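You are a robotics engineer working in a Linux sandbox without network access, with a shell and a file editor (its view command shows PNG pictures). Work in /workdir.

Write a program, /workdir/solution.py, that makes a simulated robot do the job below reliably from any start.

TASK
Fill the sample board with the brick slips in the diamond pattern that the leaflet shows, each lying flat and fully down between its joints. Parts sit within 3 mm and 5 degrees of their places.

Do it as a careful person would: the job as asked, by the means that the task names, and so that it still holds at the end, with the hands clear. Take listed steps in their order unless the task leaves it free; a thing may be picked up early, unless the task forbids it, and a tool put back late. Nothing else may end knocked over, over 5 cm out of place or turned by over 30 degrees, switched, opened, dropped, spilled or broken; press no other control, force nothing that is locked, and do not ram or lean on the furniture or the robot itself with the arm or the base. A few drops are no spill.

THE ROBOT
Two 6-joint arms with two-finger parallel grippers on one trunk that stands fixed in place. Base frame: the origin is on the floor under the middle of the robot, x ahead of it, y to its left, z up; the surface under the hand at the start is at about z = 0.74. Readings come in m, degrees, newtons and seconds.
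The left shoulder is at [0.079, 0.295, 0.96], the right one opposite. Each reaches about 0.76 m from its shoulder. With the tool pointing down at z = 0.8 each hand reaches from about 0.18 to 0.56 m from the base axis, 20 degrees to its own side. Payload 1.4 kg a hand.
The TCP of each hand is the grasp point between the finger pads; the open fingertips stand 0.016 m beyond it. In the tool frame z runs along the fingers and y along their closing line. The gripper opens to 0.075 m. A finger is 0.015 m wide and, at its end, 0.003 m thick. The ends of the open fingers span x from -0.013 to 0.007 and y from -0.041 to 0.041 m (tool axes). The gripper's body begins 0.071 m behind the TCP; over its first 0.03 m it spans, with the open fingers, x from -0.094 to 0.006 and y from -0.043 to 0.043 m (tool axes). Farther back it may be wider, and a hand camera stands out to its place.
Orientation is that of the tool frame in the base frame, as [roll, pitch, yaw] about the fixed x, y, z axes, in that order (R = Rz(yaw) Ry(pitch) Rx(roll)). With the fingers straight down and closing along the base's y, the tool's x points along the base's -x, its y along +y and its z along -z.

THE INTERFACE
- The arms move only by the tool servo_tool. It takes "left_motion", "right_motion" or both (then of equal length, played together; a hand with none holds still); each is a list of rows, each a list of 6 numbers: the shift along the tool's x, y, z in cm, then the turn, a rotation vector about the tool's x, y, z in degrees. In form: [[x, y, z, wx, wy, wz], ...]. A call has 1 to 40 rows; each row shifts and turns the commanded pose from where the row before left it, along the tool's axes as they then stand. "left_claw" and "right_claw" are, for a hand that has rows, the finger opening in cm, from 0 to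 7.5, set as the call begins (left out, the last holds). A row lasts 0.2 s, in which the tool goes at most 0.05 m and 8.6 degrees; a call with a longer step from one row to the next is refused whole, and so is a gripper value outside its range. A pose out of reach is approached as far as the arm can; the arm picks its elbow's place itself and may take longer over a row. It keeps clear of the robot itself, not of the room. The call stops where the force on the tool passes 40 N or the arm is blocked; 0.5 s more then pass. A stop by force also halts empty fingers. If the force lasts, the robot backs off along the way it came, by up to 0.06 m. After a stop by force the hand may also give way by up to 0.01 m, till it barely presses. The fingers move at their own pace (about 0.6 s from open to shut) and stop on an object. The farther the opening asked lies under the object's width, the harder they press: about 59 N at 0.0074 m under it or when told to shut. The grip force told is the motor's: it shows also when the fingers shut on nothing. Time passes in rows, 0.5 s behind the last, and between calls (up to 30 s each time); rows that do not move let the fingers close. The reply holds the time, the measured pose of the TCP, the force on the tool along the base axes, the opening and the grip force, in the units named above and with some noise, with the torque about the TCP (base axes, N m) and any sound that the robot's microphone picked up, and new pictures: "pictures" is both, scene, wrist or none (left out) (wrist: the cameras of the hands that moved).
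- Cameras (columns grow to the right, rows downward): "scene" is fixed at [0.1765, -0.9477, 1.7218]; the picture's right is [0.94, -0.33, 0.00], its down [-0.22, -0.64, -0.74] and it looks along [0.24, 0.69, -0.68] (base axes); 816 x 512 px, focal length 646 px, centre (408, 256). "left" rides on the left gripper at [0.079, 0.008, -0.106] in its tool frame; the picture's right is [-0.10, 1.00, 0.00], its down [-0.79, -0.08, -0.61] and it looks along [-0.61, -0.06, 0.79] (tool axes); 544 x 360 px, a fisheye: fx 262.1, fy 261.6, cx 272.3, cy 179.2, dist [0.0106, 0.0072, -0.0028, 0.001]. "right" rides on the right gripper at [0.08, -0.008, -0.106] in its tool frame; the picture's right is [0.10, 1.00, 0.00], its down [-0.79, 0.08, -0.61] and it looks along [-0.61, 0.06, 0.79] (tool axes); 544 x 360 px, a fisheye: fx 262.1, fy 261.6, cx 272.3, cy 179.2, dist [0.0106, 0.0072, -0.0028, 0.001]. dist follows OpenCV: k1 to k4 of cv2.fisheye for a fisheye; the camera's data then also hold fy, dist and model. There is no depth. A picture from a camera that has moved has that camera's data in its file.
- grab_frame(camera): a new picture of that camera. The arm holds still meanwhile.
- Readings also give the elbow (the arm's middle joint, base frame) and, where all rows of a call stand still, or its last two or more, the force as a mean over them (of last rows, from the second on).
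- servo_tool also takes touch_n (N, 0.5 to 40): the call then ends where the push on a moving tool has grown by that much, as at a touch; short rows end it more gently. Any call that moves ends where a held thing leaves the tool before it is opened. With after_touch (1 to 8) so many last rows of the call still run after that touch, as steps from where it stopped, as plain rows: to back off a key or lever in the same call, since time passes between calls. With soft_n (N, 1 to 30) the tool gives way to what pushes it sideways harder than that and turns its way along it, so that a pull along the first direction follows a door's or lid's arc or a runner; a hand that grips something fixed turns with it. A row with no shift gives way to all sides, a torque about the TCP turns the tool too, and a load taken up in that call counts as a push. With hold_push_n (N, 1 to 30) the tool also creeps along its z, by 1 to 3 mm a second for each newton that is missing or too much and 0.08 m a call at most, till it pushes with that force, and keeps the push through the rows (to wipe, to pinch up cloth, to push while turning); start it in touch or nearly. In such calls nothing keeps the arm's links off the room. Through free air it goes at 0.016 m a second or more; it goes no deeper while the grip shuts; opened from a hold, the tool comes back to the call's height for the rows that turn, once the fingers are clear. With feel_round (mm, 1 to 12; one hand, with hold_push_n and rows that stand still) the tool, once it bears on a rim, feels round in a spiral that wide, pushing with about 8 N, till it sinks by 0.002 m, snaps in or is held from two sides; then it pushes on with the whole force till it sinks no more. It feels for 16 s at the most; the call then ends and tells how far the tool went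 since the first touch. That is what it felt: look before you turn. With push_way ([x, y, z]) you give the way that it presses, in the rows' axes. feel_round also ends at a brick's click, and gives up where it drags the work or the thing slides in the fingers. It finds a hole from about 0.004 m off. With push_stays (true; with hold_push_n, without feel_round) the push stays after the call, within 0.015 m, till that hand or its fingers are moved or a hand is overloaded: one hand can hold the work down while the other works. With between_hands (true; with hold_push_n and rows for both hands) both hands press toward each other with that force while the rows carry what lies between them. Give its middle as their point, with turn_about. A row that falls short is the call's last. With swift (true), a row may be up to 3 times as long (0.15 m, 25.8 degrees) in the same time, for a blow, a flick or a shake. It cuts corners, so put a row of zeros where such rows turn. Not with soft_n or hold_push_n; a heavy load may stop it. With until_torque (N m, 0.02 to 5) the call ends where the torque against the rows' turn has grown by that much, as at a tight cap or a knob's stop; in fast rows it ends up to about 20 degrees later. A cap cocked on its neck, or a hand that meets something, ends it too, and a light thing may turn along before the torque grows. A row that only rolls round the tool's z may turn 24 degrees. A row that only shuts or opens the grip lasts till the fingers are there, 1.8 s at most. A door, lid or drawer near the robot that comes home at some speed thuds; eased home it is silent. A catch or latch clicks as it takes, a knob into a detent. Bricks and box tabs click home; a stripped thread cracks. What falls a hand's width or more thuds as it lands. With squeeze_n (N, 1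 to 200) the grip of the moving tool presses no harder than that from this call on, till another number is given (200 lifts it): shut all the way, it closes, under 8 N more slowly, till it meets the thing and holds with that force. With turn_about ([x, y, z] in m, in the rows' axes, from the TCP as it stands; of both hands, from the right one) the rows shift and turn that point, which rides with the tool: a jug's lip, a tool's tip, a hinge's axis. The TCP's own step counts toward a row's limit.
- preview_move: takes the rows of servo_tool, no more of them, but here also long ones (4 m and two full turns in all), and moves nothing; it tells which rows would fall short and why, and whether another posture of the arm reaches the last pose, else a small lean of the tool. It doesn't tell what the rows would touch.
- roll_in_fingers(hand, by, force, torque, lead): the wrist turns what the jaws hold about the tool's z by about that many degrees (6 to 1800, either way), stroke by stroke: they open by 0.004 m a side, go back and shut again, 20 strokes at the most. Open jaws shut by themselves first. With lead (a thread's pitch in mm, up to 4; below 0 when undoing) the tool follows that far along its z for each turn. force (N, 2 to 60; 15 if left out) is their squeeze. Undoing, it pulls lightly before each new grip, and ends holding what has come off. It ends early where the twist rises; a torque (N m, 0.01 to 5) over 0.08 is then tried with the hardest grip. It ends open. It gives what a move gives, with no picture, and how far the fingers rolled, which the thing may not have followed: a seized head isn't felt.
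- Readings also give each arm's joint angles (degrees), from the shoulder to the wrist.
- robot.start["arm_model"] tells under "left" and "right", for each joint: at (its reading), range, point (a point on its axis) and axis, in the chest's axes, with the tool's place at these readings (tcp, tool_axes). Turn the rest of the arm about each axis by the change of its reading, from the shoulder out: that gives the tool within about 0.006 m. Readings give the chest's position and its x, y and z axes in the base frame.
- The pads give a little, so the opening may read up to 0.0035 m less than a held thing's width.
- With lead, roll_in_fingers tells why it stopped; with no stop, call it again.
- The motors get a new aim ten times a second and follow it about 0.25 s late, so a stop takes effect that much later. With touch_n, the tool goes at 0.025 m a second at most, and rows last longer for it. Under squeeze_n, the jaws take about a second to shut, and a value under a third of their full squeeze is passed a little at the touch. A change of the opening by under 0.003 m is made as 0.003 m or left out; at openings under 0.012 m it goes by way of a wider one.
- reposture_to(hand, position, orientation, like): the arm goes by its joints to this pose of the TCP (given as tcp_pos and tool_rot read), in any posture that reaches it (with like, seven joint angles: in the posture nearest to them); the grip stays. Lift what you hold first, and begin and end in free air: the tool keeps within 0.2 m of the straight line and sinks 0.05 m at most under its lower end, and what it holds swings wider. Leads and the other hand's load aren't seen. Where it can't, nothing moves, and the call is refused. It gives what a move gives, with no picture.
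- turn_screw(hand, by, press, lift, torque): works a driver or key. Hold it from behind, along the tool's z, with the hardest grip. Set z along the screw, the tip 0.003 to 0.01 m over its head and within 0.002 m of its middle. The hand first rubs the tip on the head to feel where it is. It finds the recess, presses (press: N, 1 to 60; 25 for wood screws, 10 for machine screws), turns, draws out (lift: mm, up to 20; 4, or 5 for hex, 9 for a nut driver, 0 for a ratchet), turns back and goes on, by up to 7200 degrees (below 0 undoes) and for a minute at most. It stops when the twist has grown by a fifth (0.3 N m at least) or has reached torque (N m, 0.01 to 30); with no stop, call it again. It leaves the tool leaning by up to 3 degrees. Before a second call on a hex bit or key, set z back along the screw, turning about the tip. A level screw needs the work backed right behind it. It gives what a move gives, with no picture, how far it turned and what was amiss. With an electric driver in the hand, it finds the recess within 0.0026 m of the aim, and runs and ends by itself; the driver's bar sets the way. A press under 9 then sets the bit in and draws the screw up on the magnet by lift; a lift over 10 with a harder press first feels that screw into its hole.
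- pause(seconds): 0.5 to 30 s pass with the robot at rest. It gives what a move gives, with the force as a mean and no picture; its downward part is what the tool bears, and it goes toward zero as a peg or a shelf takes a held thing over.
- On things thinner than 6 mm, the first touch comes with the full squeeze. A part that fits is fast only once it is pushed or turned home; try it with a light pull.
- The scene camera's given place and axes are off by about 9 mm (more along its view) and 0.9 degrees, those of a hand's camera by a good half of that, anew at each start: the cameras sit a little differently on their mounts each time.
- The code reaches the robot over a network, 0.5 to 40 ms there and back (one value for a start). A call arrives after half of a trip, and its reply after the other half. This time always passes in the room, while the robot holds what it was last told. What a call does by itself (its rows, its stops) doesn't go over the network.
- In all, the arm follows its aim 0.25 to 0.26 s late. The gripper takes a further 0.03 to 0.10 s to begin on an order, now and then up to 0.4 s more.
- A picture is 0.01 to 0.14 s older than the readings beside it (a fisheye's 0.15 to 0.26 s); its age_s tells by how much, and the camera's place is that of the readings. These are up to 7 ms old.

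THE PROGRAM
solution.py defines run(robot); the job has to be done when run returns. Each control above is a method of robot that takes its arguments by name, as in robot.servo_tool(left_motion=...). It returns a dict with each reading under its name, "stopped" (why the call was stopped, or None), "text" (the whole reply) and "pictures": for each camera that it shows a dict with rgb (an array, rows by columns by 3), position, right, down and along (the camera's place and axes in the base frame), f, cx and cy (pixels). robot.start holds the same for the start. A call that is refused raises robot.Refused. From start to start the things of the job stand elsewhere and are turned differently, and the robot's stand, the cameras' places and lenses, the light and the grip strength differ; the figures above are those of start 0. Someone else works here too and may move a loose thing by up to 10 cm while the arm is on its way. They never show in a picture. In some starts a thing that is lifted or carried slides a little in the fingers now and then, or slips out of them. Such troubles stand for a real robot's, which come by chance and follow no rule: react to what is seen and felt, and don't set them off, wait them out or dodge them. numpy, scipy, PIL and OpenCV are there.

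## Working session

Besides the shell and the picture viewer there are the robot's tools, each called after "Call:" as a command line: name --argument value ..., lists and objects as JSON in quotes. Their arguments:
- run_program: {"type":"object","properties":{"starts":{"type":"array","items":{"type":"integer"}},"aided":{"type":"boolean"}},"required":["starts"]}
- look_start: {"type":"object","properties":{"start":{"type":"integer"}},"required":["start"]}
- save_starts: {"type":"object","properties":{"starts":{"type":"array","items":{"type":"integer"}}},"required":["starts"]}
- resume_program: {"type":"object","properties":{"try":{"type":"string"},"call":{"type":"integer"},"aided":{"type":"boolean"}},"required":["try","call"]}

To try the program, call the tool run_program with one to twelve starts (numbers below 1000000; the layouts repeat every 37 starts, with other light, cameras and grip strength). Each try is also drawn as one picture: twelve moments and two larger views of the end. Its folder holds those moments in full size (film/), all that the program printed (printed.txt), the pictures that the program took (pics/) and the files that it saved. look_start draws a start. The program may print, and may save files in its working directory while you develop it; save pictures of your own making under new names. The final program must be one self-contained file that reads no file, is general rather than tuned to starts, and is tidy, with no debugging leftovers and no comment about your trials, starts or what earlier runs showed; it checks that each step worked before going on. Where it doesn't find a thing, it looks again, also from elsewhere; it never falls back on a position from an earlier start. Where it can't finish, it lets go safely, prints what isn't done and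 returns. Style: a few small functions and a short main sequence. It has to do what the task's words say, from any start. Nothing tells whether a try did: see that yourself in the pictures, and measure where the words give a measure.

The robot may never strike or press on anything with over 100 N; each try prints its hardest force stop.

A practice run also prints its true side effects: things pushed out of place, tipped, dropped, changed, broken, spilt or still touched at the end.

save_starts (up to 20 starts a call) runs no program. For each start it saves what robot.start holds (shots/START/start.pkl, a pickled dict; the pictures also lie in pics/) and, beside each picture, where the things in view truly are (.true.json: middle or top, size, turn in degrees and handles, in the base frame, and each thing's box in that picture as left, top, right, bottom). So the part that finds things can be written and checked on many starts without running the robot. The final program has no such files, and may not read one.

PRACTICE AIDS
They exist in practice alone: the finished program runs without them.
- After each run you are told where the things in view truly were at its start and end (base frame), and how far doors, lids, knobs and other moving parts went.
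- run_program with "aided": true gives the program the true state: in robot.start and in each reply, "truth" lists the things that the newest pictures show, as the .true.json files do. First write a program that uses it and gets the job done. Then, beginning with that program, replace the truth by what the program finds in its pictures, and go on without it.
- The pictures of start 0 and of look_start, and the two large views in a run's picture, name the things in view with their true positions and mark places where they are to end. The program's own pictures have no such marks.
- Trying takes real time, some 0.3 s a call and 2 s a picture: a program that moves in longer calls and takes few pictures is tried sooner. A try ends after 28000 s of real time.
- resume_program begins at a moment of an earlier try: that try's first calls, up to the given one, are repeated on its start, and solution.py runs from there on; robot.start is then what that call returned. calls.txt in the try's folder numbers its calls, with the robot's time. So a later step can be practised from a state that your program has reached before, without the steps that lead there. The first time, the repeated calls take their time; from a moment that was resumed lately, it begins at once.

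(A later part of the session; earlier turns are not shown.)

```bash
cd /workdir && cat src/f_arm.py
```

```text
# ---------------------------------------------------------------- an arm that learns its errors

BOARD_GUESS = np.array([0.4, 0.0, 0.762])
# What may be off, and what changes from look to look: six joints, the camera's mount, the board's pose.
ERROR_SPREAD = np.r_[np.radians([1, 1.5, 1.5, 4, 4, 4]), [0.003] * 3, [0.6 * DEG] * 3, 0.2, 0.2, 0.01, [0.4 * DEG] * 2, 0.3]
JITTER = np.r_[[0.15 * DEG] * 6, [0.0004] * 3, [0.05 * DEG] * 3, np.zeros(6)]
# How far each joint trails its command, and how much farther for each metre that the arm is stretched out.
FRICTION, FRICTION_BY_REACH = np.radians([[0.11, 0.05, 0.24, 0.15, 0.14, 0.13], [0, 1.45, 0, 0, 0, 0]])
STIFFNESS = np.array([80, 80, 80, 10, 10, 10])      # N m for each radian that a joint gives way
STILL = [[0.0] * 6]
HOVER = 0.05
STAND_FRONT, STAND_TOP = 0.167, 0.878       # the robot keeps its hands out of the stand that it is built on


class Arm(Chain):
    """An arm in the board's frame."""

    def __init__(self, robot, side):
        super().__init__(robot.start, side)
        self.robot, self.side, self.sign = robot, side, 1 if side == "left" else -1
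        self.mount = invert(read_pose(robot.start, side)) @ View(robot.start["pictures"][side]).read_pose
        self.errors, self.lasting, self.doubt = np.zeros(18), np.zeros(18), np.diag(ERROR_SPREAD ** 2)
        self.aim, self.sag, self.slack = self.zero, np.zeros(6), np.zeros(6)
        self.balance, self.in_step = 1.0, True
        self.failed = []                    # poses of the hand from which a move has not worked
        self.note(robot.start)

    def note(self, reply):
        self.reply, self.opening = reply, reply[self.side + "_grip_width"]
        coarse = np.radians(reply[self.side + "_joint angles"])[JOINTS]
        fine = self.solve(read_pose(reply, self.side), coarse)
        self.joints = coarse if fine is None else fine

    def board(self, errors=None):
        """The board's pose in the base frame."""
        return shifted(twisted((self.errors if errors is None else errors)[12:]), BOARD_GUESS)

    def camera(self, joints=None, errors=None):
        joints, errors = self.joints if joints is None else joints, self.errors if errors is None else errors
        return invert(self.board(errors)) @ self.tool(joints + errors[:6]) @ self.mount @ twisted(errors[6:12])

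    def hand(self, joints=None):
        """The true pose of the TCP."""
        return self.camera(joints) @ invert(self.mount)

    def joints_for(self, hand, near=None):
        """The joint readings at which the TCP truly has this pose; None if there are none."""
        offsets = self.errors[:6]
        tool = self.board() @ hand @ self.mount @ invert(self.mount @ twisted(self.errors[6:12]))
        joints = self.solve(tool, None if near is None else near + offsets)
        return None if joints is None else joints - offsets

    def expected_board(self, errors):
        """The board's pose in the camera's frame, and how it changes with each error."""
        camera = self.camera(errors=errors)
        slopes = [twist(camera @ invert(self.camera(errors=errors + 1e-6 * e))) / 1e-6 for e in np.eye(18)]
        return invert(camera), np.array(slopes).T

    def board_doubt(self):
        slopes = self.expected_board(self.errors)[1]
        return slopes @ (self.doubt + np.diag(JITTER ** 2)) @ slopes.T

    def learn(self, fit):
        """Take a sight of the board into the errors, as an iterated Kalman filter does."""
        doubt = self.doubt + np.diag((0.2 * JITTER) ** 2)
        total = doubt + np.diag(JITTER ** 2)
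        for _ in range(4):
            pose, slopes = self.expected_board(self.errors)
            weights = slopes.T @ np.linalg.inv(slopes @ total @ slopes.T + fit.cov)
            news = weights @ (twist(invert(pose) @ fit.pose) + slopes @ (self.errors - self.lasting))
            self.errors = self.lasting + total @ news
        self.lasting = self.lasting + doubt @ news
        doubt = doubt - doubt @ weights @ slopes @ doubt
        self.doubt = (doubt + doubt.T) / 2

    def picture(self):
        return self.robot.grab_frame(camera=self.side)["pictures"][self.side]

    def fit_fingers(self):
        """Find where the camera truly sits by the fingers' outline; tells whether that was seen."""
        view, outline = View(self.picture()), finger_outline(self.opening)
        fit = align(view, invert(self.mount), lambda pose: outline, doubt_of(6, 0.4))
        fit = align(view, fit.pose, lambda pose: outline, doubt_of(1.5, 0.3))
        if support(fit) > 0.7:
            self.mount = invert(fit.pose)
        return support(fit) > 0.7

    def view(self):
        """A new picture, with the hand's own parts ruled out."""
        view = View(self.picture(), self.balance)
        view.cover([apply(invert(self.mount), solid) for solid in hand_solids(self.opening)])
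        return view

    def strain(self, hand, opening, rise=0.04, least_bend=26):
        """How near a pose, and the way up from it, come to the arm's limits: 0 if at ease, inf if beyond them."""
        if np.linalg.norm(apply(self.board(), hand[:3, 3]) - self.points[1]) > 0.76:
            return np.inf
        raised = self.joints_for(shifted(hand, EZ * rise))
        joints = None if raised is None else self.joints_for(hand, raised)
        if joints is None:
            return np.inf
        room = np.minimum(joints - self.limits[0], self.limits[1] - joints) - 4 * DEG
        room[2] = min(raised[2], joints[2]) - least_bend * DEG
        points = apply(self.tool(joints), hand_points(opening))
        gap = np.maximum(points[:, 0] - STAND_FRONT, points[:, 2] - STAND_TOP).min()
        camera_gap = min(self.camera_gap(joints), self.camera_gap(raised)) - 0.069
        ease = np.r_[room / np.radians([8, 8, 20, 8, 8, 8]), gap / 0.006, camera_gap / 0.012]
        failures = sum(alike(hand, failed, 0.015, 10) for failed in self.failed)
        return np.inf if ease.min() < 0 else np.clip(1 - ease, 0, 1).sum() + failures

    def call(self, control, **orders):
        """Make a move; tells whether it ran through."""
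        try:
            self.note(control(**orders))
        except self.robot.Refused as refusal:
            print("A move was refused:", refusal)
            return False
        if self.reply["stopped"] or "out of reach" in self.reply["text"]:
            trace("STOPPED", self.reply["stopped"], [line for line in self.reply["text"].split("\n") if "of reach" in line])
            self.in_step = False
        return not self.reply["stopped"]

    def servo(self, rows, claw=None):
        """Play rows, in as many calls as they need; tells whether they ran through."""
        for first in range(0, len(rows), 40):
            orders = {self.side + "_motion": rows[first:first + 40]}
            if claw is not None:
                orders[self.side + "_claw"] = 100 * claw
            if not self.call(self.robot.servo_tool, **orders):
                self.aim = self.joints
                return False
        return True

    def reposture(self, position, orientation, **posture):
        """Go to a pose as it is read, which also makes the commanded pose known."""
        if self.call(self.robot.reposture_to, hand=self.side, position=position, orientation=orientation, **posture):
            self.aim, self.in_step = self.solve(pose_at(position, orientation), self.joints), True
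            self.sag, self.slack = self.aim - self.joints, np.zeros(6)

    def get_in_step(self):
        """After a move that fell short, the commanded pose is only roughly known: command the present one."""
        if not self.in_step:
            self.reposture(*(self.reply[self.side + key] for key in ("_tcp_pos", "_tool_rot")),
                           like=self.reply[self.side + "_joint angles"])

    def drive(self, path, step=0.01, claw=None, free=True):
        """Move through these joint angles, aiming past each by as much as weight and friction hold the joints back."""
        if any(goal is None for goal in path):
            return False
        rows, joints = [], self.joints
        for goal in path:
            way = np.clip((goal - joints) / (0.08 * DEG), -1, 1)
            friction = FRICTION + FRICTION_BY_REACH * np.linalg.norm(self.tool(goal)[:2, 3] - self.points[0, :2])
            self.slack = self.slack + np.abs(way) * (np.sign(way) * friction - self.slack)
            lead = self.sag + self.slack
            start = joints + lead if not rows else self.aim
            rows = (rows or self.rows(self.aim, start, 0.01)) + self.rows(start, goal + lead, step)
            self.aim, joints = goal + lead, goal
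        if not self.servo(rows + STILL, claw):
            return False
        if free:
            sag = self.aim - self.joints - self.slack
            self.sag = sag / max(1, np.linalg.norm(self.jacobian(self.joints)[:3] @ sag) / 0.025, np.abs(sag).max() / (7 * DEG))
        return True

    def miss(self, hand):
        """How far the ends of a slip between the fingers are from where this pose has them; height counts less."""
        points = np.array([[-0.04, 0, 0.02], [0.04, 0, 0.02]])
        return np.linalg.norm((apply(self.hand(), points) - apply(hand, points)) * (1, 1, 0.4), axis=1).max()

    def go(self, *hands, **manner):
        """Go a short way through these poses; tells whether nothing stopped the arm."""
        done = self.drive([self.joints_for(hand, self.joints) for hand in hands], **manner)
        trace("  go", m6(invert(frame(hands[-1][:3, 3])) @ self.hand() @ invert(shifted(hands[-1], -hands[-1][:3, 3]))), self.reply[self.side + "_ft_force"])
        return done

    def drag(self, hand, way):
        """Press down with the fingertips at a pose and go along a way, aiming off by as much as the joints give."""
        path, pull = [], 5 * unit(way)
        for share, force in [(0, -7 * EZ)] + [(share, pull - 7 * EZ) for share in np.linspace(0, 1, 6)]:
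            joints, push = self.joints_for(shifted(hand, share * way), self.joints), force @ hand[:3, :3]
            if joints is not None:
                path.append(joints + np.r_[push, np.cross(EZ * TIP, push)] @ self.jacobian(joints) / STIFFNESS)
        self.drive(path, step=0.006, free=False)
        trace("DRAG", m6(invert(shifted(hand, way)) @ self.hand()), (self.hand()[:3, 3] - hand[:3, 3]) * 1000, way * 1000, self.reply[self.side + "_ft_force"])

    def close_in(self, hand, heights, within):
        """Step down through these heights over a pose, correcting on the way; tells whether the last was met."""
        for i, height in enumerate(heights + heights[-1:] * 3):
            goal = shifted(hand, EZ * height)
            if not self.go(goal):
                return False
            if i + 1 >= len(heights) and self.miss(goal) < within:
                break
        return self.miss(goal) < 3 * within

    def cleared(self, joints, points, lowest):
        """These joint angles, changed so that points of the hand stay above a height and in front of the stand."""
        hand, read = self.hand(joints), apply(self.tool(joints), hand_points(self.opening))
        up = max(0, lowest - apply(hand, points)[:, 2].min())
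        ahead = max([0, *(STAND_FRONT + 0.006 - read[read[:, 2] + up < STAND_TOP + 0.006, 0])])
        moved = self.joints_for(shifted(hand, (ahead, 0, up)), joints)
        return np.clip(joints if moved is None else moved, *(self.limits + [[3 * DEG], [-3 * DEG]]))

    def travel(self, hands, lowest, load=(), **manner):
        """Go a long way through poses, keeping the hand and the points of its load above a height."""
        self.get_in_step()
        points, path = np.vstack([hand_points(self.opening), *load]), [self.joints]
        for hand in hands:
            goal = self.joints_for(hand)
            if goal is not None:
                path += list(np.linspace(path[-1], goal, 2 + int(np.abs(goal - path[-1]).max() / (12 * DEG)))[1:])
        path[:-1] = [self.cleared(joints, points, lowest) for joints in path[:-1]]
        done = goal is not None and self.drive(path, step=0.035, **manner)
        self.get_in_step()
        return done

    def rise(self):
        return self.go(shifted(self.hand(), EZ * 0.015), shifted(self.hand(), EZ * HOVER))

    def claw(self, opening):
        return self.servo(STILL * 3, claw=opening)
```

```bash
cd /workdir && cat src/e_finding.py src/g_plan.py
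```

```text
# ---------------------------------------------------------------- finding the board and the slips

TABLE = -0.022                              # the table's height in the board's frame
BOARD_BOX = (frame(EZ * TABLE), np.array([0.165, 0.18, -TABLE]))
GRID = 0.003
Slip = namedtuple("Slip", "kind pose")


def white_balance(view, camera, pockets):
    """The gains of red, green and blue that make the floors of the pockets grey."""
    floors = apply(invert(camera), [pocket.middle - EZ * POCKET_DEPTH for pocket in pockets])
    colours = view.lookup(cv2.blur(view.image, (7, 7)), floors[view.sees(floors)])
    return np.median(colours.mean(1, keepdims=True) / colours, 0)


def colour_maps(view):
    """For each kind, an image that is 1 where its colour shows, -1 where not, and 0 where nothing is seen."""
    logs = np.log(cv2.GaussianBlur(view.image, (0, 0), 0.8) + 4)
    tints = logs[..., :2] - logs[..., 1:]
    return {kind: (np.clip(2.3 - 2.3 * np.linalg.norm(tints - tint, axis=2) / TINT_SPREAD[kind], -1, 1)
                   * view.usable).astype(np.float32) for kind, tint in TINT.items()}


def turned_grid(reach, yaw):
    """The coordinates of a square of grid cells, in axes that are turned by `yaw`."""
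    steps = GRID * np.arange(-int(reach / GRID), int(reach / GRID) + 1)
    return np.stack(np.meshgrid(steps, steps, indexing="ij"), -1) @ frame(turn=EZ * yaw)[:2, :2]


def ridges(image):
    return cv2.GaussianBlur(image, (0, 0), 0.8) - cv2.GaussianBlur(image, (0, 0), 2.5)


def joint_pattern(pockets, yaw):
    cells = turned_grid(0.21, yaw)
    inside = (np.abs(cells) < (2.5 * COURSE + JOINT_TOP, 1.5 * STRETCH + JOINT_TOP)).all(2)
    for pocket in pockets:
        inside &= (np.abs(cells - pocket.middle[:2]) > pocket.cell - JOINT_TOP).any(2)
    return ridges(inside.astype(np.float32))


def board_guesses(view, camera, pockets):
    """Likely poses of the board in the camera's frame, for a camera that may be tipped unknowingly."""
    xs = ys = np.arange(-0.39, 0.39, GRID)
    patterns = {yaw: joint_pattern(pockets, yaw) for yaw in np.radians(np.arange(-18, 19, 3))}
    relief, guesses = np.log(view.image.mean(2) + 10), []
    for tip in itertools.product(np.radians([-7, -3.5, 0, 3.5, 7]), repeat=2):
        tipped = frame(camera[:3, 3], tip + (0,)) @ shifted(camera, -camera[:3, 3])
        level = np.clip(ridges(view.rectify(relief, tipped, xs, ys, 0)), -0.1, 0.1)
        level *= cv2.erode(view.rectify(view.usable.astype(np.uint8), tipped, xs, ys, 0), np.ones((5, 5)))
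        for yaw, pattern in patterns.items():
            _, score, _, (j, i) = cv2.minMaxLoc(cv2.filter2D(level, -1, pattern, borderType=cv2.BORDER_CONSTANT))
            guesses.append((score, invert(tipped) @ frame((xs[i], ys[j], 0), EZ * yaw)))
    return [pose for _, pose in sorted(guesses, key=lambda guess: -guess[0])[:4]]


def slip_boxes(slips, margin=-0.0005):
    return [(slip.pose, SIZE[slip.kind] + margin) for slip in slips]


def seated(pockets):
    return [Slip(pocket.kind, pocket.seat) for pocket in pockets if pocket.filled]


def fit_board(view, pose, doubt, pockets, loose):
    """Fit the board by its empty pockets and the slips that sit in the others."""
    def visible_edges(pose):
        rows = [pocket_edges(view, pose, pocket) for pocket in pockets if not pocket.filled]
        for slip in seated(pockets):
            edges = slip_edges(view, pose @ slip.pose, slip.kind, 0.007)
            turn = slip.pose[:3, :3].T
            edges = Edges(apply(slip.pose, edges.points), edges.along @ turn, edges.across @ turn, *edges[3:])
            rows.append(some(edges, edges.points[:, 2] > 0.008))
        return in_sight(view, pose, edges_of(rows), slip_boxes(seated(pockets) + loose))

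    first = align(view, pose, visible_edges, doubt)
    return align(view, first.pose, visible_edges, doubt_of(2, 0.7))


def fit_slip(view, camera, slip, doubt, others=()):
    """Fit a slip whose pose in the board's frame is roughly known; gives the slip and the fit."""
    def visible_edges(pose):
        boxes = [(invert(camera @ pose) @ box, half) for box, half in slip_boxes(others) + [BOARD_BOX]]
        return in_sight(view, pose, slip_edges(view, pose, slip.kind), boxes)

    fit = align(view, invert(camera) @ slip.pose, visible_edges, doubt)
    return Slip(slip.kind, camera @ fit.pose), fit


def face_points(slip, inset=0.004):
    """Points spread over a slip's face, in the board's frame."""
    x, y, z = SIZE[slip.kind] - (inset, inset, 0)
    return apply(slip.pose, list(itertools.product(np.linspace(-x, x, 9), np.linspace(-y, y, 5), [z])))


def colour_share(view, colours, camera, slip):
    """From 1 if the slip's whole face shows its colour to -1 if it shows another; 0 if it is hidden."""
    return view.lookup(colours[slip.kind], apply(invert(camera), face_points(slip))).mean()


def share_shown(view, camera, slip, distance=0.44):
    """How much of a slip and its surround is in the picture; 0 if the camera is too far or too low."""
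    sight = camera[:3, 3] - slip.pose[:3, 3]
    shown = view.sees(apply(invert(camera), face_points(slip, -0.004)))
    return shown.mean() * (np.linalg.norm(sight) < distance and unit(sight)[2] > 0.5)


def sides_seen(fit):
    """On how many of a slip's four sides edges were found; 0 if too many of all its edges were not."""
    level = fit.edges.along[:, 2] == 0
    sides = [fit.found & level & (fit.edges.across[:, axis] == sign) for axis in (0, 1) for sign in (-1, 1)]
    return sum(side.sum() >= 4 for side in sides) * (support(fit) > 0.58)


def evenness(view, camera, slip):
    """The share of a slip's face that is as bright at the rim as a little farther in."""
    rim, inner = (view.lookup(view.image, apply(invert(camera), face_points(slip, inset))).sum(1) + 10
                  for inset in (0.002, 0.009))
    return (np.abs(np.log(rim / inner)) < 0.15).mean()


def footprint_pattern(kind, yaw):
    outside = (np.abs(turned_grid(0.066, yaw)) - SIZE[kind][:2]).max(2)
    inside, ring = outside < -0.001, (outside > 0.001) & (outside < 0.008)
    return (inside / inside.sum() - 0.5 * ring / ring.sum()).astype(np.float32)


def slip_guesses(view, colours, camera, floor):
    """Slips that would explain the colours if they lay flat at this height, with a score for each."""
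    xs, ys = (camera[axis, 3] + np.arange(-0.33, 0.33, GRID) for axis in (0, 1))
    yaws = np.radians(np.arange(0, 180, 7.5))
    for kind, half in SIZE.items():
        ground = np.minimum(*(view.rectify(colours[kind], camera, xs, ys, floor + z) for z in (0.012, 2 * half[2])))
        scores = np.array([cv2.filter2D(ground, -1, footprint_pattern(kind, yaw)) for yaw in yaws])
        best = scores.max(0)
        for i, j in np.argwhere((best > 0.6) & (best == cv2.dilate(best, np.ones((11, 11))))):
            guess = Slip(kind, frame((xs[i], ys[j], floor + half[2]), EZ * yaws[scores[:, i, j].argmax()]))
            yield best[i, j], guess
            if kind == "half":
                yield best[i, j], Slip(kind, guess.pose @ frame(turn=EZ * 90 * DEG))


def touches(points, boxes):
    return any((np.abs(apply(invert(pose), points)) < half).all(1).any() for pose, half in boxes)


def overlap(one, other):
    """Whether two slips would take up the same room."""
    return any(touches(face_points(a, 0.012) - 0.01 * a.pose[:3, 2], slip_boxes([b]))
               for a, b in ((one, other), (other, one)))


def on_board(slip):
    return (np.abs(face_points(slip, 0)[:, :2]) < BOARD_BOX[1][:2]).all(1).any()


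def lies_home(view, camera, pocket, slips):
    """Whether the right slip is seen to lie flat and fully down in a pocket."""
    home, others = Slip(pocket.kind, pocket.seat), [slip for slip in slips if slip.pose is not pocket.seat]
    if share_shown(view, camera, home, 0.28) < 0.7:
        return False
    (slip, fit), (tipped, tipped_fit) = (fit_slip(view, camera, home, doubt, others)
                                         for doubt in (doubt_of(0.5, 0.4), doubt_of(4, (8, 5, 3))))
    if support(tipped_fit) > support(fit) + 0.04:
        slip, fit = tipped, tipped_fit
    off = face_points(slip, 0) - face_points(home, 0)
    trace("CHECK", pocket.kind, pocket.course, pocket.middle[1], sides_seen(fit), support(fit), fit is tipped_fit, np.abs(off[:, :2]).max() * 1000, off[:, 2].max() * 1000)
    return sides_seen(fit) == 4 and np.abs(off[:, :2]).max() < 0.003 and off[:, 2].max() < 0.006


def find_slips(view, camera, placed, strays):
    """The loose slips in good view: those flat on the table and, if asked, strays that lie anyhow on the board."""
    colours, found = colour_maps(view), []
    searches = [(TABLE, doubt_of((4, 4, 1.5), (0.6, 0.6, 6)))]
    searches += [(floor, doubt_of(5, (12, 7, 6))) for floor in (-0.008, 0.004) if strays]
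    for floor, doubt in searches:
        for score, guess in slip_guesses(view, colours, camera, floor):
            sides, shown = (3, 0.6) if floor == TABLE and (guess.kind != "half" or score > 1.35) else (4, 0.8)
            if share_shown(view, camera, guess) < shown or not (floor == TABLE or on_board(guess)):
                continue
            slip, fit = fit_slip(view, camera, guess, doubt, placed)
            if sides_seen(fit) >= sides:
                score += 2 * support(fit) + 2 * evenness(view, camera, slip) + 0.004 * fit.found.sum()
                found.append((score + 0.1 * (floor == TABLE), slip))
    slips = []
    for _, slip in sorted(found, key=lambda pair: -pair[0]):
        face = face_points(slip, 0.008)
        beyond = face + 0.2 * (face - camera[:3, 3])
        rivals = slips + [other for other in placed if TINT[other.kind] == TINT[slip.kind]]
        hidden = behind_boxes(camera[:3, 3], beyond, slip_boxes(rivals)).mean()
        if hidden < 0.6 and not any(overlap(slip, other) for other in slips):
            slips.append(slip)
    return slips


# ---------------------------------------------------------------- choosing grips and moves

# A slip to carry: how it lies in the hand, the hand's pose and opening to take it, and where it is to lie.
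Carry = namedtuple("Carry", "arm slip hand opening held target")
# A slip to slide under the shut fingertips: the hand's pose on its face, and the way to go.
Slide = namedtuple("Slide", "arm slip hand way")
NO_MOVE = (np.inf, None)
LABEL = frame(EZ * FULL[2], EZ * 90 * DEG)  # where a slip is passed from one grip to another
SLIDING = (0.02, 22)                        # a slide makes do with less rise and a straighter elbow than a pick
ABOUT_TURN = frame(turn=EZ * np.pi)
TABLE_BOX = (frame(EZ * (TABLE - 0.106)), np.array([1, 1, 0.1]))
# All the room that the leaflet's easel may take up behind the board.
EASEL_BOX = (frame((0.19, 0, TABLE), EY * 27 * DEG) @ frame((0.1, 0, 0.14)), np.array([0.1, 0.28, 0.16]))


def downward(place, yaw, lean=0.0):
    """The hand with its fingertips on a place, leaning by so many degrees about its closing line."""
    return (frame(place, EZ * yaw * DEG) @ frame(turn=EX * np.pi) @ frame(turn=EY * lean * DEG)
            @ frame((-0.001, 0, -TIP)))


def at_start(move):
    """Whether the hand is about where the move begins."""
    return alike(move.arm.hand(), shifted(move.hand, EZ * HOVER), 0.03, 30)


def cheapest(options):
    return min(options, key=lambda option: option[0], default=NO_MOVE)


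def least_strain(arm, options, opening):
    """Of hand poses, each with a cost, the one for which that cost and the arm's strain are least."""
    best = NO_MOVE
    for cost, hand in sorted(options, key=lambda option: option[0]):
        if cost < best[0]:
            best = cheapest([best, (cost + arm.strain(hand, opening), hand)])
    return best


def span(held):
    """The width of a held slip between the fingers."""
    return 2 * np.abs(np.rint(held.pose[1, :3])) @ SIZE[held.kind]


def near_easel(hand, opening):
    points = apply(hand, hand_points(opening))
    return touches(points[points[:, 2] > 0.025], [EASEL_BOX])


def grips(kind):
    """The ways in which a slip may lie in the hand, each with a cost, the best first."""
    options = []
    for lean, depth, yaw in itertools.product((0, -12, 12, -24, 24, -33, 33), (0.013, 0.008), (0, 90)):
        if yaw == 0 or kind == "half":
            hand = downward(EZ * (SIZE[kind][2] - depth + 0.005 * abs(np.sin(lean * DEG))), yaw, lean)
            options.append(((lean / 28) ** 2 + 1.5 * (depth < 0.01) + 0.2 * (yaw > 0), Slip(kind, invert(hand))))
    return sorted(options, key=lambda option: option[0])


def best_pick(arm, slip, held, obstacles):
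    """The cost, pose and opening of the hand that takes a slip into this grip."""
    for extra, room in ((0, 0.016), (1, 0.007)):
        opening, options = span(held) + room, []
        for turn, tilt in itertools.product((np.eye(4), ABOUT_TURN), (0, -8, 8)):
            tilted = frame(EZ * TIP, EX * tilt * DEG) @ frame(-EZ * TIP)
            hand = slip.pose @ turn @ invert(held.pose) @ tilted
            if not touches(apply(hand, hand_points(opening)), obstacles) and not near_easel(hand, opening):
                options.append((extra + abs(tilt) / 8, hand))
        if options:
            return least_strain(arm, options, opening) + (opening,)
    return np.inf, None, None


def best_setting(arm, held, target):
    """The cost and pose of the hand that sets a held slip down: flat or, for reach, with one edge first."""
    options = []
    for turn, side, tilt in itertools.product((np.eye(4), ABOUT_TURN), (-1, 1), (0, 6, 12, 20, 28)):
        across = side * np.rint(held.pose[1, :3]) * (1, 1, 0)
        low_edge = SIZE[held.kind] * (across - EZ)
        tipped = frame(low_edge - across * tilt * 6e-5, np.cross(EZ, across) * tilt * DEG) @ frame(-low_edge)
        hand = target @ turn @ tipped @ invert(held.pose)
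        if apply(hand, hand_points(0.05)[72:])[:, 2].min() > 0.025:
            options.append((tilt / 8, hand))
    return least_strain(arm, options, span(held) + 0.007)


def obstacles_for(slip, slips):
    others = [other for other in slips if other is not slip]
    return slip_boxes(others, 0.0015) + [BOARD_BOX, TABLE_BOX]


def best_carry(arm, choices, target, slips):
    """The cheapest way for an arm to carry one of the slips, each with a cost, to a target."""
    best = NO_MOVE
    for grip_cost, held in grips(choices[0][1].kind):
        if grip_cost + cheapest(choices)[0] >= best[0]:
            break
        grip_cost += best_setting(arm, held, target)[0]
        for cost, slip in choices:
            if grip_cost + cost < best[0]:
                pick_cost, hand, opening = best_pick(arm, slip, held, obstacles_for(slip, slips))
                best = cheapest([best, (grip_cost + cost + pick_cost, Carry(arm, slip, hand, opening, held, target))])
    return best


def fingertip_holds(arm, slip):
    """The best few poses in which an arm can set the shut fingertips on a slip's face, each with a cost."""
    out = (apply(arm.board(), slip.pose[:3, 3]) - arm.points[0]) @ arm.board()[:3, :3]
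    yaw, options = np.degrees(np.arctan2(-out[1], -out[0])), []
    for spot in ((0, 0), (0.5, 0), (-0.5, 0), (0, 0.4), (0, -0.4)):
        place = apply(slip.pose, SIZE[slip.kind] * (*spot, 1))
        for lean, swing, roll in itertools.product((0, -15, 15, -25, 25, -35, 35, -40), (0, -35, 35), (0, -45, 45, -90, 90)):
            hand = downward(place, yaw + swing, lean) @ frame(EX * 0.005 * np.sign(lean) * (roll == 0), EZ * roll * DEG)
            if apply(hand, hand_points(0)[72:])[:, 2].min() > 0.012:
                cost = (lean / 28) ** 2 + (swing / 60) ** 2 + abs(roll) / 180 + any(spot) + near_easel(hand, 0)
                options.append((cost + arm.strain(hand, 0, *SLIDING), hand, place))
        if sum(option[0] < 1 for option in options) >= 3:
            break
    return [option for option in sorted(options, key=lambda option: option[0])[:8] if option[0] < np.inf]


def best_slide(arm, slip, way, holds):
    """The cost and move by which an arm slides a slip along a way, pressing well behind its leading edge."""
    options, ahead = [], unit(way) @ slip.pose[:3, :3]
    for (cost, hand, place), back in itertools.product(holds, (0.008, 0.004, 0)):
        room = (SIZE[slip.kind] - np.sign(ahead) * apply(invert(slip.pose), place)) / (np.abs(ahead) + 1e-9)
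        start = shifted(hand, -back * unit(way))
        if arm.strain(start, 0, *SLIDING) < np.inf:
            options.append((cost + (max(0, 0.033 - room[:2].min() - back) / 0.008) ** 2, shifted(start, way)))
    cost, hand = least_strain(arm, options, 0)
    return NO_MOVE if cost == np.inf else (cost, Slide(arm, slip, shifted(hand, -way), way))


def best_fetch(arm, slip, slips):
    """The cheapest slide over the table that brings a slip to where the arm can take it."""
    best, held, obstacles = NO_MOVE, grips(slip.kind)[0][1], obstacles_for(slip, slips)
    holds = fingertip_holds(arm, slip)
    for length, angle in itertools.product((0.05, 0.08, 0.11, 0.15), np.radians(np.arange(0, 360, 22.5))):
        way, cost = length * np.array([np.cos(angle), np.sin(angle), 0]), 10 * length + cheapest(holds)[0]
        stages = [Slip(slip.kind, shifted(slip.pose, share * way)) for share in (0.4, 0.7, 1, 1.15)]
        cost += sum(touches(face_points(stage, -0.003) - EZ * 0.01, obstacles) for stage in stages)
        if cost < best[0] and not on_board(stages[-1]) and abs(stages[-1].pose[1, 3]) < 0.52:
            cost += best_pick(arm, stages[2], held, obstacles)[0] + min(1, best_pick(arm, stages[1], held, obstacles)[0])
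            if cost < best[0]:
                slide_cost, slide = best_slide(arm, slip, way, holds)
                best = cheapest([best, (cost + slide_cost - cheapest(holds)[0], slide)])
    return best


def best_gaze(arm, point, distance):
    """The hand's pose from which the camera looks down on a point, past the shut fingers."""
    sight = unit(np.array([-0.3, 0, 1]))
    options = []
    for yaw, lean, slant in itertools.product((90, -90, 135, -135, 180), (17, 0), (0, 15, 30, -20)):
        hand = frame(turn=-EY * slant * DEG) @ downward(np.zeros(3), yaw, lean)
        hand = shifted(hand, point - apply(hand, arm.mount[:3, 3] + distance * sight))
        if not near_easel(hand, 0):
            options.append((3 * (1 + (hand[:3, :3] @ sight)[2]) + 0.1 * (yaw != 90 * arm.sign), hand))
    return least_strain(arm, options, 0)[1]
```

```bash
cd /workdir && cat src/h_job.py exp/rec.py; cat odd.sh tr.sh mkd.sh ed.py mkr.py
```

```text
# ---------------------------------------------------------------- the job

PARK, PARK_YAW = (0.24, 0.55, 0.95), 150
STROKE = 0.065                              # a slip is slid no farther than this before it is looked at again
NUDGE = 0.012                               # a slip this near its pocket is slid into it


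class Job:
    """What is known of the board and the slips, and the skills that change it."""

    def __init__(self, robot):
        self.arms = [Arm(robot, side) for side in ("left", "right")]
        self.pockets = sorted(leaflet_pockets(), key=lambda pocket: (pocket.course, abs(pocket.middle[1])))
        # The loose slips, those in the last picture, and those that don't show from where the hand starts for them.
        self.loose, self.fresh, self.hidden = [], [], []
        self.working = None

    def slips(self):
        return self.loose + seated(self.pockets)

    def unfilled(self):
        return [pocket for pocket in self.pockets if not pocket.filled]

    def arms_by_turn(self):
        return sorted(self.arms, key=lambda arm: arm is not self.working)

    def headroom(self):
        """The height at which things pass safely over all slips."""
        return max([0.01] + [face_points(slip, 0)[:, 2].max() for slip in self.loose]) + 0.018

    def use(self, arm):
        """Take the other arm out of this one's way."""
        other, self.working = self.working, arm
        if other not in (None, arm):
            park = invert(other.board()) @ downward(np.multiply(PARK, (1, other.sign, 1)), other.sign * PARK_YAW)
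            other.travel([park], self.headroom() + 0.02)
            self.fresh = []

    def visit(self, arm, hand, opening=0.075):
        """Bring an empty hand to a pose."""
        self.use(arm)
        return arm.travel([hand], self.headroom() + 0.01, claw=opening)

    def track(self, arm, view):
        """Correct the arm's errors by the board in its picture, if that is seen well; gives the camera's pose."""
        fit = fit_board(view, invert(arm.camera()), arm.board_doubt(), self.pockets, self.loose)
        trace("board", support(fit), len(fit.found), m6(arm.camera() @ fit.pose))
        if support(fit) > 0.62 and fit.found.sum() > 50:
            arm.learn(fit)
        return arm.camera()

    def find_board(self, arm):
        """Find the board, and learn the arm's errors by seeing it from several sides."""
        for place in ((-0.02, 0.04, 0.16), (0.06, 0.0, 0.19), (-0.08, 0.1, 0.19)):
            self.visit(arm, downward(np.multiply(place, (1, arm.sign, 1)), arm.sign * 90))
            fingers_seen, view = arm.fit_fingers(), arm.view()
            fits = [fit_board(view, guess, doubt_of(6, 2.5), self.pockets, [])
                    for guess in board_guesses(view, arm.camera(), self.pockets)]
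            fit = max(fits, key=lambda fit: fit.found.sum())
            trace("first", fingers_seen, support(fit), len(fit.found))
            if fingers_seen and support(fit) > 0.75 and fit.found.sum() > 150:
                arm.learn(fit)
                arm.balance = white_balance(view, arm.camera(), self.pockets)
                break
        else:
            return False
        for place, yaw in (((-0.04, 0.03, 0.1), 180), ((0, 0.16, 0.1), 100)):
            self.visit(arm, downward(np.multiply(place, (1, arm.sign, 1)), arm.sign * yaw))
            self.track(arm, arm.view())
        return True

    def scan(self, arm, strays=False):
        """Bring the list of loose slips up to date by a new picture."""
        view = arm.view()
        camera, colours = self.track(arm, view), colour_maps(view)
        for pocket in self.unfilled():
            home = Slip(pocket.kind, pocket.seat)
            if colour_share(view, colours, camera, home) > 0.6 and lies_home(view, camera, pocket, seated(self.pockets)):
                pocket.filled = True
                self.loose = [slip for slip in self.loose if not overlap(slip, home)]
        strays = strays or any(on_board(slip) for slip in self.loose)
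        self.fresh = find_slips(view, camera, seated(self.pockets), strays)
        self.loose = self.fresh + [slip for slip in self.loose if not any(overlap(slip, new) for new in self.fresh)
                                   and colour_share(view, colours, camera, slip) > -0.2]
        trace("scan", len(self.loose), [(s.kind, *m6(s.pose).round().astype(int).tolist()) for s in self.fresh])

    def gaze(self, arm, point, distance=0.25, strays=True):
        """Look for slips round a point, if the arm can get a view of it."""
        hand = best_gaze(arm, np.array(point), distance)
        if hand is not None:
            self.visit(arm, hand, 0)
            self.scan(arm, strays)

    def search(self):
        """Look over the whole of the table that the arms reach."""
        trace("SEARCH")
        for arm in self.arms_by_turn():
            for x, y in itertools.product((-0.1, 0.05, 0.2), (0.08, 0.26, 0.44)):
                self.gaze(arm, (x, arm.sign * y, TABLE), strays=y < 0.3)

    def choose(self, pocket):
        """The next move toward filling a pocket, or None."""
        slips, choices = self.slips(), []
        for slip in self.loose:
            if slip.kind == pocket.kind:
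                sighted = any(slip is new for new in self.fresh)
                choices.append((-2 * slip.pose[0, 3] - 3 * on_board(slip) - 0.3 * sighted, slip))
        if not choices:
            return None
        for _, slip in choices:
            way = (pocket.middle - slip.pose[:3, 3]) * (1, 1, 0)
            if np.linalg.norm(way) < NUDGE and abs(slip.pose[1, 0]) > np.cos(6 * DEG) and pocket.nudges < 3:
                cost, move = cheapest([best_slide(arm, slip, way, fingertip_holds(arm, slip)) for arm in self.arms_by_turn()])
                trace("CHOSE nudge", cost, way * 1000)
                if cost < np.inf:
                    return move
        best = cheapest([best_carry(arm, choices, pocket.seat, slips) for arm in self.arms_by_turn()])
        for extra, target in ((2.5, pocket.seat), (4, LABEL)):
            for arm in self.arms if extra < best[0] else ():
                off_label = [choice for choice in choices if np.linalg.norm(choice[1].pose[:2, 3]) > 0.02]
                if target is LABEL and off_label:
                    cost, move = best_carry(arm, off_label, LABEL, slips)
                    best = cheapest([best, (extra + cost, move)])
                reach = min(cost + best_setting(arm, held, target)[0] for cost, held in grips(pocket.kind)[:10])
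                for _, slip in off_label:
                    if extra + reach < best[0] and arm.sign * slip.pose[1, 3] > 0:
                        cost, move = best_fetch(arm, slip, slips)
                        best = cheapest([best, (extra + reach + cost + 2 * (target is LABEL), move)])
        trace("CHOSE", pocket.kind, pocket.course, best[0], best[1] and (type(best[1]).__name__, getattr(best[1], "target", 0) is LABEL, best[1].arm.side, m6(best[1].slip.pose)))
        return best[1] if best[0] < np.inf else None

    def sighted(self, move):
        """Whether the move's slip has just been seen by its arm and, if possible, from where the move begins."""
        return (move.arm is self.working and any(move.slip is slip for slip in self.fresh)
                and (isinstance(move, Slide) or at_start(move) or any(overlap(move.slip, slip) for slip in self.hidden)))

    def sight(self, move):
        """Look at the move's slip from where the move begins or, if it does not show there, from aside."""
        if isinstance(move, Carry):
            self.visit(move.arm, shifted(move.hand, EZ * HOVER), move.opening)
            self.scan(move.arm)
            if any(overlap(move.slip, slip) for slip in self.fresh):
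                return
            self.hidden.append(move.slip)
        trace("ASIDE")
        self.take_off_list(move.slip)
        self.gaze(move.arm, move.slip.pose[:3, 3], 0.22)

    def take_off_list(self, slip):
        self.loose, self.fresh = [other for other in self.loose if other is not slip], []

    def regard(self, arm, held):
        """How the slip lies in the hand by a new picture, or None if it is gone; also tracks the board."""
        view = arm.view()
        if abs(arm.opening - span(held)) > 0.004:
            trace("GONE")
            return None
        guess, turn = Slip(held.kind, arm.hand() @ held.pose), np.kron(np.eye(2), held.pose[:3, :3])
        fit, slid = (fit_slip(view, arm.camera(), guess, turn.T @ doubt_of(*spread) @ turn)[1]
                     for spread in (((3, 1, 1.5), (3, 2, 1)), ((10, 1, 5), (3, 12, 1))))
        if support(slid) > support(fit) + 0.1:
            fit = slid
        trace("held", fit is slid, support(fit), len(fit.found), m6(invert(held.pose) @ arm.mount @ fit.pose))
        view.cover([apply(fit.pose, corners(SIZE[held.kind]))])
        self.track(arm, view)
        return Slip(held.kind, arm.mount @ fit.pose) if support(fit) > 0.6 else held

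    def pick(self, move):
        """Take the slip and lift it; gives how it lies in the hand, or None."""
        arm = move.arm
        if not at_start(move):
            self.visit(arm, shifted(move.hand, EZ * HOVER), move.opening)
        arm.go(shifted(move.hand, EZ * 0.03), claw=move.opening, step=0.02)
        if arm.close_in(move.hand, [0.024, 0.019], 0.002) and arm.go(move.hand, free=False) and arm.miss(move.hand) < 0.004:
            arm.claw(0)
            trace("width", arm.opening, arm.reply[arm.side + "_grip_force"])
            if abs(arm.opening - span(move.held)) < 0.004:
                self.take_off_list(move.slip)
                arm.rise()
                return self.regard(arm, move.held)
            arm.claw(move.opening)
        trace("NOPICK")
        arm.failed.append(move.hand)
        return None

    def set_down(self, arm, held, target):
        """Lower the held slip onto its target, again if it catches on a joint; tells whether it is still held."""
        _, hand = best_setting(arm, held, target)
        if hand is None:
            trace("NOSETTING")
            return False
        goal = hand @ held.pose
        trace("setting", m6(invert(target) @ goal), m6(held.pose))
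        load = apply(held.pose, corners(SIZE[held.kind]))
        over = shifted(hand, EZ * (self.headroom() - apply(hand, load)[:, 2].min()))
        start = arm.hand()[:3, 3]
        round_laid = start[0] > over[0, 3] and abs(start[1]) > 0.22
        way = [shifted(over, EY * (np.sign(start[1]) * 0.24 - over[1, 3]))] * int(round_laid) + [over]
        if not arm.travel(way, self.headroom(), [load]):
            return False
        for attempt in range(3):
            for heights, within in (([0.026, 0.021, 0.018], 0.003), ([0.015, 0.013], 0.0009)):
                held = self.regard(arm, held)
                if held is None:
                    return False
                hand = goal @ invert(held.pose)
                arm.close_in(hand, heights, within)
            trace("off", m6(invert(goal) @ arm.hand() @ held.pose))
            rest = shifted(hand, EZ * max(0, -apply(hand, hand_points(span(held)))[:, 2].min()))
            arm.go(shifted(rest, -EZ * 0.004), step=0.004, free=False)
            load = apply(held.pose, corners(SIZE[held.kind]))
            short = (apply(arm.hand(), load) - apply(rest, load))[:, 2].max()
            trace("DOWN", short * 1000, attempt)
            if short < 0.004 or attempt == 2:
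                return True
            arm.go(shifted(hand, EZ * 0.03))

    def carry(self, move, pocket):
        arm = move.arm
        held = self.pick(move)
        done = held is not None and self.set_down(arm, held, move.target)
        if not done and arm.opening > 0.01 and held is not None:
            arm.travel([shifted(move.hand, EZ * HOVER)], self.headroom() + 0.02)
            arm.go(shifted(move.hand, EZ * 0.004), free=False)
        arm.claw(span(move.held) + 0.007)
        arm.rise()
        if done and move.target is pocket.seat:
            pocket.filled = True
            pocket.filled = pocket in self.confirm(arm, [pocket])

    def slide(self, move, pocket):
        """Press on a slip with the shut fingertips and drag it."""
        arm = move.arm
        self.visit(arm, shifted(move.hand, EZ * HOVER), 0)
        arm.go(shifted(move.hand, EZ * 0.02), step=0.02)
        if arm.close_in(move.hand, [0.012], 0.002):
            arm.drag(move.hand, min(np.linalg.norm(move.way) + 0.008, STROKE) * unit(move.way))
        arm.rise()
        arm.failed.append(move.hand)
        pocket.nudges += np.linalg.norm(move.way) < NUDGE

    def confirm(self, arm, pockets):
        """Those of the pockets that a new picture shows to be rightly filled."""
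        view = arm.view()
        camera = self.track(arm, view)
        return [pocket for pocket in pockets if lies_home(view, camera, pocket, seated(self.pockets))]

    def count(self, kind):
        return sum(slip.kind == kind for slip in self.slips())

    def make(self, move, pocket):
        """Make a move; unless it filled the pocket, look back along its way till the slip is found again."""
        count = self.count(pocket.kind)
        (self.carry if isinstance(move, Carry) else self.slide)(move, pocket)
        self.take_off_list(move.slip)
        start, end = move.slip.pose[:2, 3], move.arm.hand()[:2, 3]
        for share, distance in ((1, 0.24), (0.65, 0.27), (0.3, 0.25), (0, 0.3)):
            if self.count(pocket.kind) < count:
                self.gaze(move.arm, (*(start + share * (end - start)), 0), distance)

    def fill(self, pocket):
        """Make moves till the pocket is filled, searching once if none can be made."""
        searched = False
        for _ in range(20):
            move = None if pocket.filled else self.choose(pocket)
            if move is None and (searched or pocket.filled):
                return
            if move is None:
                searched = True
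                self.search()
            elif not self.sighted(move):
                self.sight(move)
            else:
                self.make(move, pocket)

    def inspect(self):
        """Look at all filled pockets again; those that pass in no view count as unfilled."""
        trace("INSPECT")
        doubted = [pocket for pocket in self.pockets if pocket.filled]
        for arm in self.arms_by_turn():
            for pocket in [pocket for pocket in doubted if arm.sign * pocket.middle[1] > -0.06]:
                hand = best_gaze(arm, pocket.middle, 0.22) if pocket in doubted else None
                if hand is not None:
                    self.visit(arm, hand, 0)
                    passed = self.confirm(arm, doubted)
                    doubted = [other for other in doubted if other not in passed]
        for pocket in doubted:
            pocket.filled = False
        for pocket in doubted:
            trace("DOUBTED", pocket.kind, pocket.course, pocket.middle[1])
            self.gaze(self.arms[int(pocket.middle[1] < 0)], pocket.middle)


def run(robot):
    job = Job(robot)
    for arm in job.arms:
        arm.reposture([PARK[0], arm.sign * PARK[1], PARK[2]], [180, 0, arm.sign * PARK_YAW])
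    for arm in job.arms[::-1]:
        if not job.find_board(arm):
            print("Not done: the sample board was not found.")
            return
        for x in (-0.1, 0.02, 0.14):
            job.gaze(arm, (x, arm.sign * 0.39, TABLE), 0.33, strays=False)
    for _ in range(3):
        for pocket in job.unfilled():
            job.fill(pocket)
        job.inspect()
        if not job.unfilled():
            break
    job.use(None)
    for pocket in job.unfilled():
        print(f"Not done: no {pocket.kind} slip lies at y = {pocket.middle[1]:.3f} m in course {pocket.course + 1}.")

import pickle as _pk
np.set_printoptions(precision=1,suppress=True,linewidth=200,sign=' ')
_T=[];_LOG=[]
def m6(T):
    t=twist(T);return np.r_[t[:3]*1e3,t[3:]/DEG]
def trace(*a):
    _T.append('%3d '%len(_LOG)+' '.join('%.3f'%x if isinstance(x,float) else str(x) for x in a))
class _Rec:
    def __init__(s,r):s._r=r;s.start=r.start;s.Refused=r.Refused;_LOG.append(('start',{},s._slim(r.start)))
    def _slim(s,r):
        r=dict(r);r['pictures']={c:{k:v for k,v in p.items() if k!='rgb'} for c,p in (r.get('pictures') or {}).items()};return r
    def __getattr__(s,n):
        def f(**k):
            try:r=getattr(s._r,n)(**k)
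            except s._r.Refused as e:_LOG.append((n,k,{'refused':str(e)}));raise
            _LOG.append((n,k,s._slim(r)));return r
        return f
_run=run
def run(robot):
    import time;t0=time.process_time()
    try:_run(_Rec(robot))
    finally:
        trace('cpu',time.process_time()-t0)
        _pk.dump(_LOG,open('log.pkl','wb'));open('trace.txt','w').write('\n'.join(_T)+'\n')
_ST=[];_track=Job.track
def _tr(self,arm,view):
    pre=dict(cam0=arm.camera(),doubt=arm.board_doubt())
    ok=_track(self,arm,view);import sys;fr=sys._getframe(1)
    _ST.append(dict(pre,i=len(_LOG),side=arm.side,cam=arm.camera(),mount=arm.mount,opening=arm.opening,balance=arm.balance,filled=[p.filled for p in self.pockets],loose=[tuple(s) for s in self.loose],who=fr.f_code.co_name,board=arm.board(),errors=arm.errors,
       held=tuple(fr.f_locals['held']) if 'held' in fr.f_locals else None,pocket=self.pockets.index(fr.f_locals['pocket']) if 'pocket' in fr.f_locals else None))
    return ok
Job.track=_tr
_run2=run
def run(robot):
    try:_run2(robot)
    finally:_pk.dump(_ST,open('st.pkl','wb'))
#!/bin/bash
for r in "$@"; do echo "== $r"; /workdir/tr.sh $r 0 9999 170 | awk '/STOPPED|GONE|NOPICK|NOSETTING|SEARCH|ASIDE|DOUBTED|INSPECT|nudge|Slide|DROP|DRAG|cpu|True, .[lr]|inf/ || (/DOWN/ && ($3>3 || $4>0))'; done
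#!/bin/bash
grep -v "^ *[0-9]* \(  go\|board\|width\|setting\|held\)" /workdir/runs/$1/trace.txt | sed 's/array//g; s/  */ /g' | awk -v a=${2:-0} -v b=${3:-9999} '$1>=a && $1<=b' | cut -c1-${4:-150}
#!/bin/bash
cd /workdir; ./mk.sh; echo "SEED,NDROP,PDROP=$1,$2,$3" >> solution.py; cat exp/drop.py >> solution.py
def sub(path,*pairs):
    s=open('/workdir/src/'+path).read()
    for a,b in zip(pairs[::2],pairs[1::2]):
        assert s.count(a)==1,(path,a,s.count(a))
        s=s.replace(a,b)
    open('/workdir/src/'+path,'w').write(s)
"mkr.py run idx exp.py : solution.py that restores the job's state as of log index idx and calls exp(job,robot)"
import sys,base64,zlib,subprocess
subprocess.run('./build.sh')
from dbg import *
p,i,e=sys.argv[1],int(sys.argv[2]),sys.argv[3]
S=states(p);L=pickle.load(open(rundir(p)+'/log.pkl','rb'));st=dict(L[0][2]);st.pop('truth',None)
arms={side:{k:[s for s in S if s['side']==side and s['i']<=i][-1][k] for k in('errors','mount','balance')} for side in('left','right')}
nxt=[s for s in S if s['i']>i][0];last=[s for s in S if s['i']<=i][-1]
blob=base64.b64encode(zlib.compress(pickle.dumps((st,arms,nxt['filled'],nxt['loose'],last['side'])))).decode()
open('solution.py','w').write(open('lib.py').read()+'''
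def run(robot):
    import pickle,base64,zlib
    st,arms,filled,loose,side=pickle.loads(zlib.decompress(base64.b64decode("%s")))
    for p in st['pictures'].values():p['rgb']=np.zeros((360,544,3),np.uint8)
    now=robot.start;robot.start=st;job=Job(robot)
    for a in job.arms:
        vars(a).update(arms[a.side]);a.lasting=a.errors.copy();a.doubt=a.doubt*.02;a.note(now);a.aim=a.joints;a.in_step=False
        if a.side==side:job.working=a
    for p,f in zip(job.pockets,filled):p.filled=f
    job.loose=[Slip(*s) for s in loose]
    exp(job,robot)
'''%blob+open(e).read()+open('exp/rec.py').read())
```

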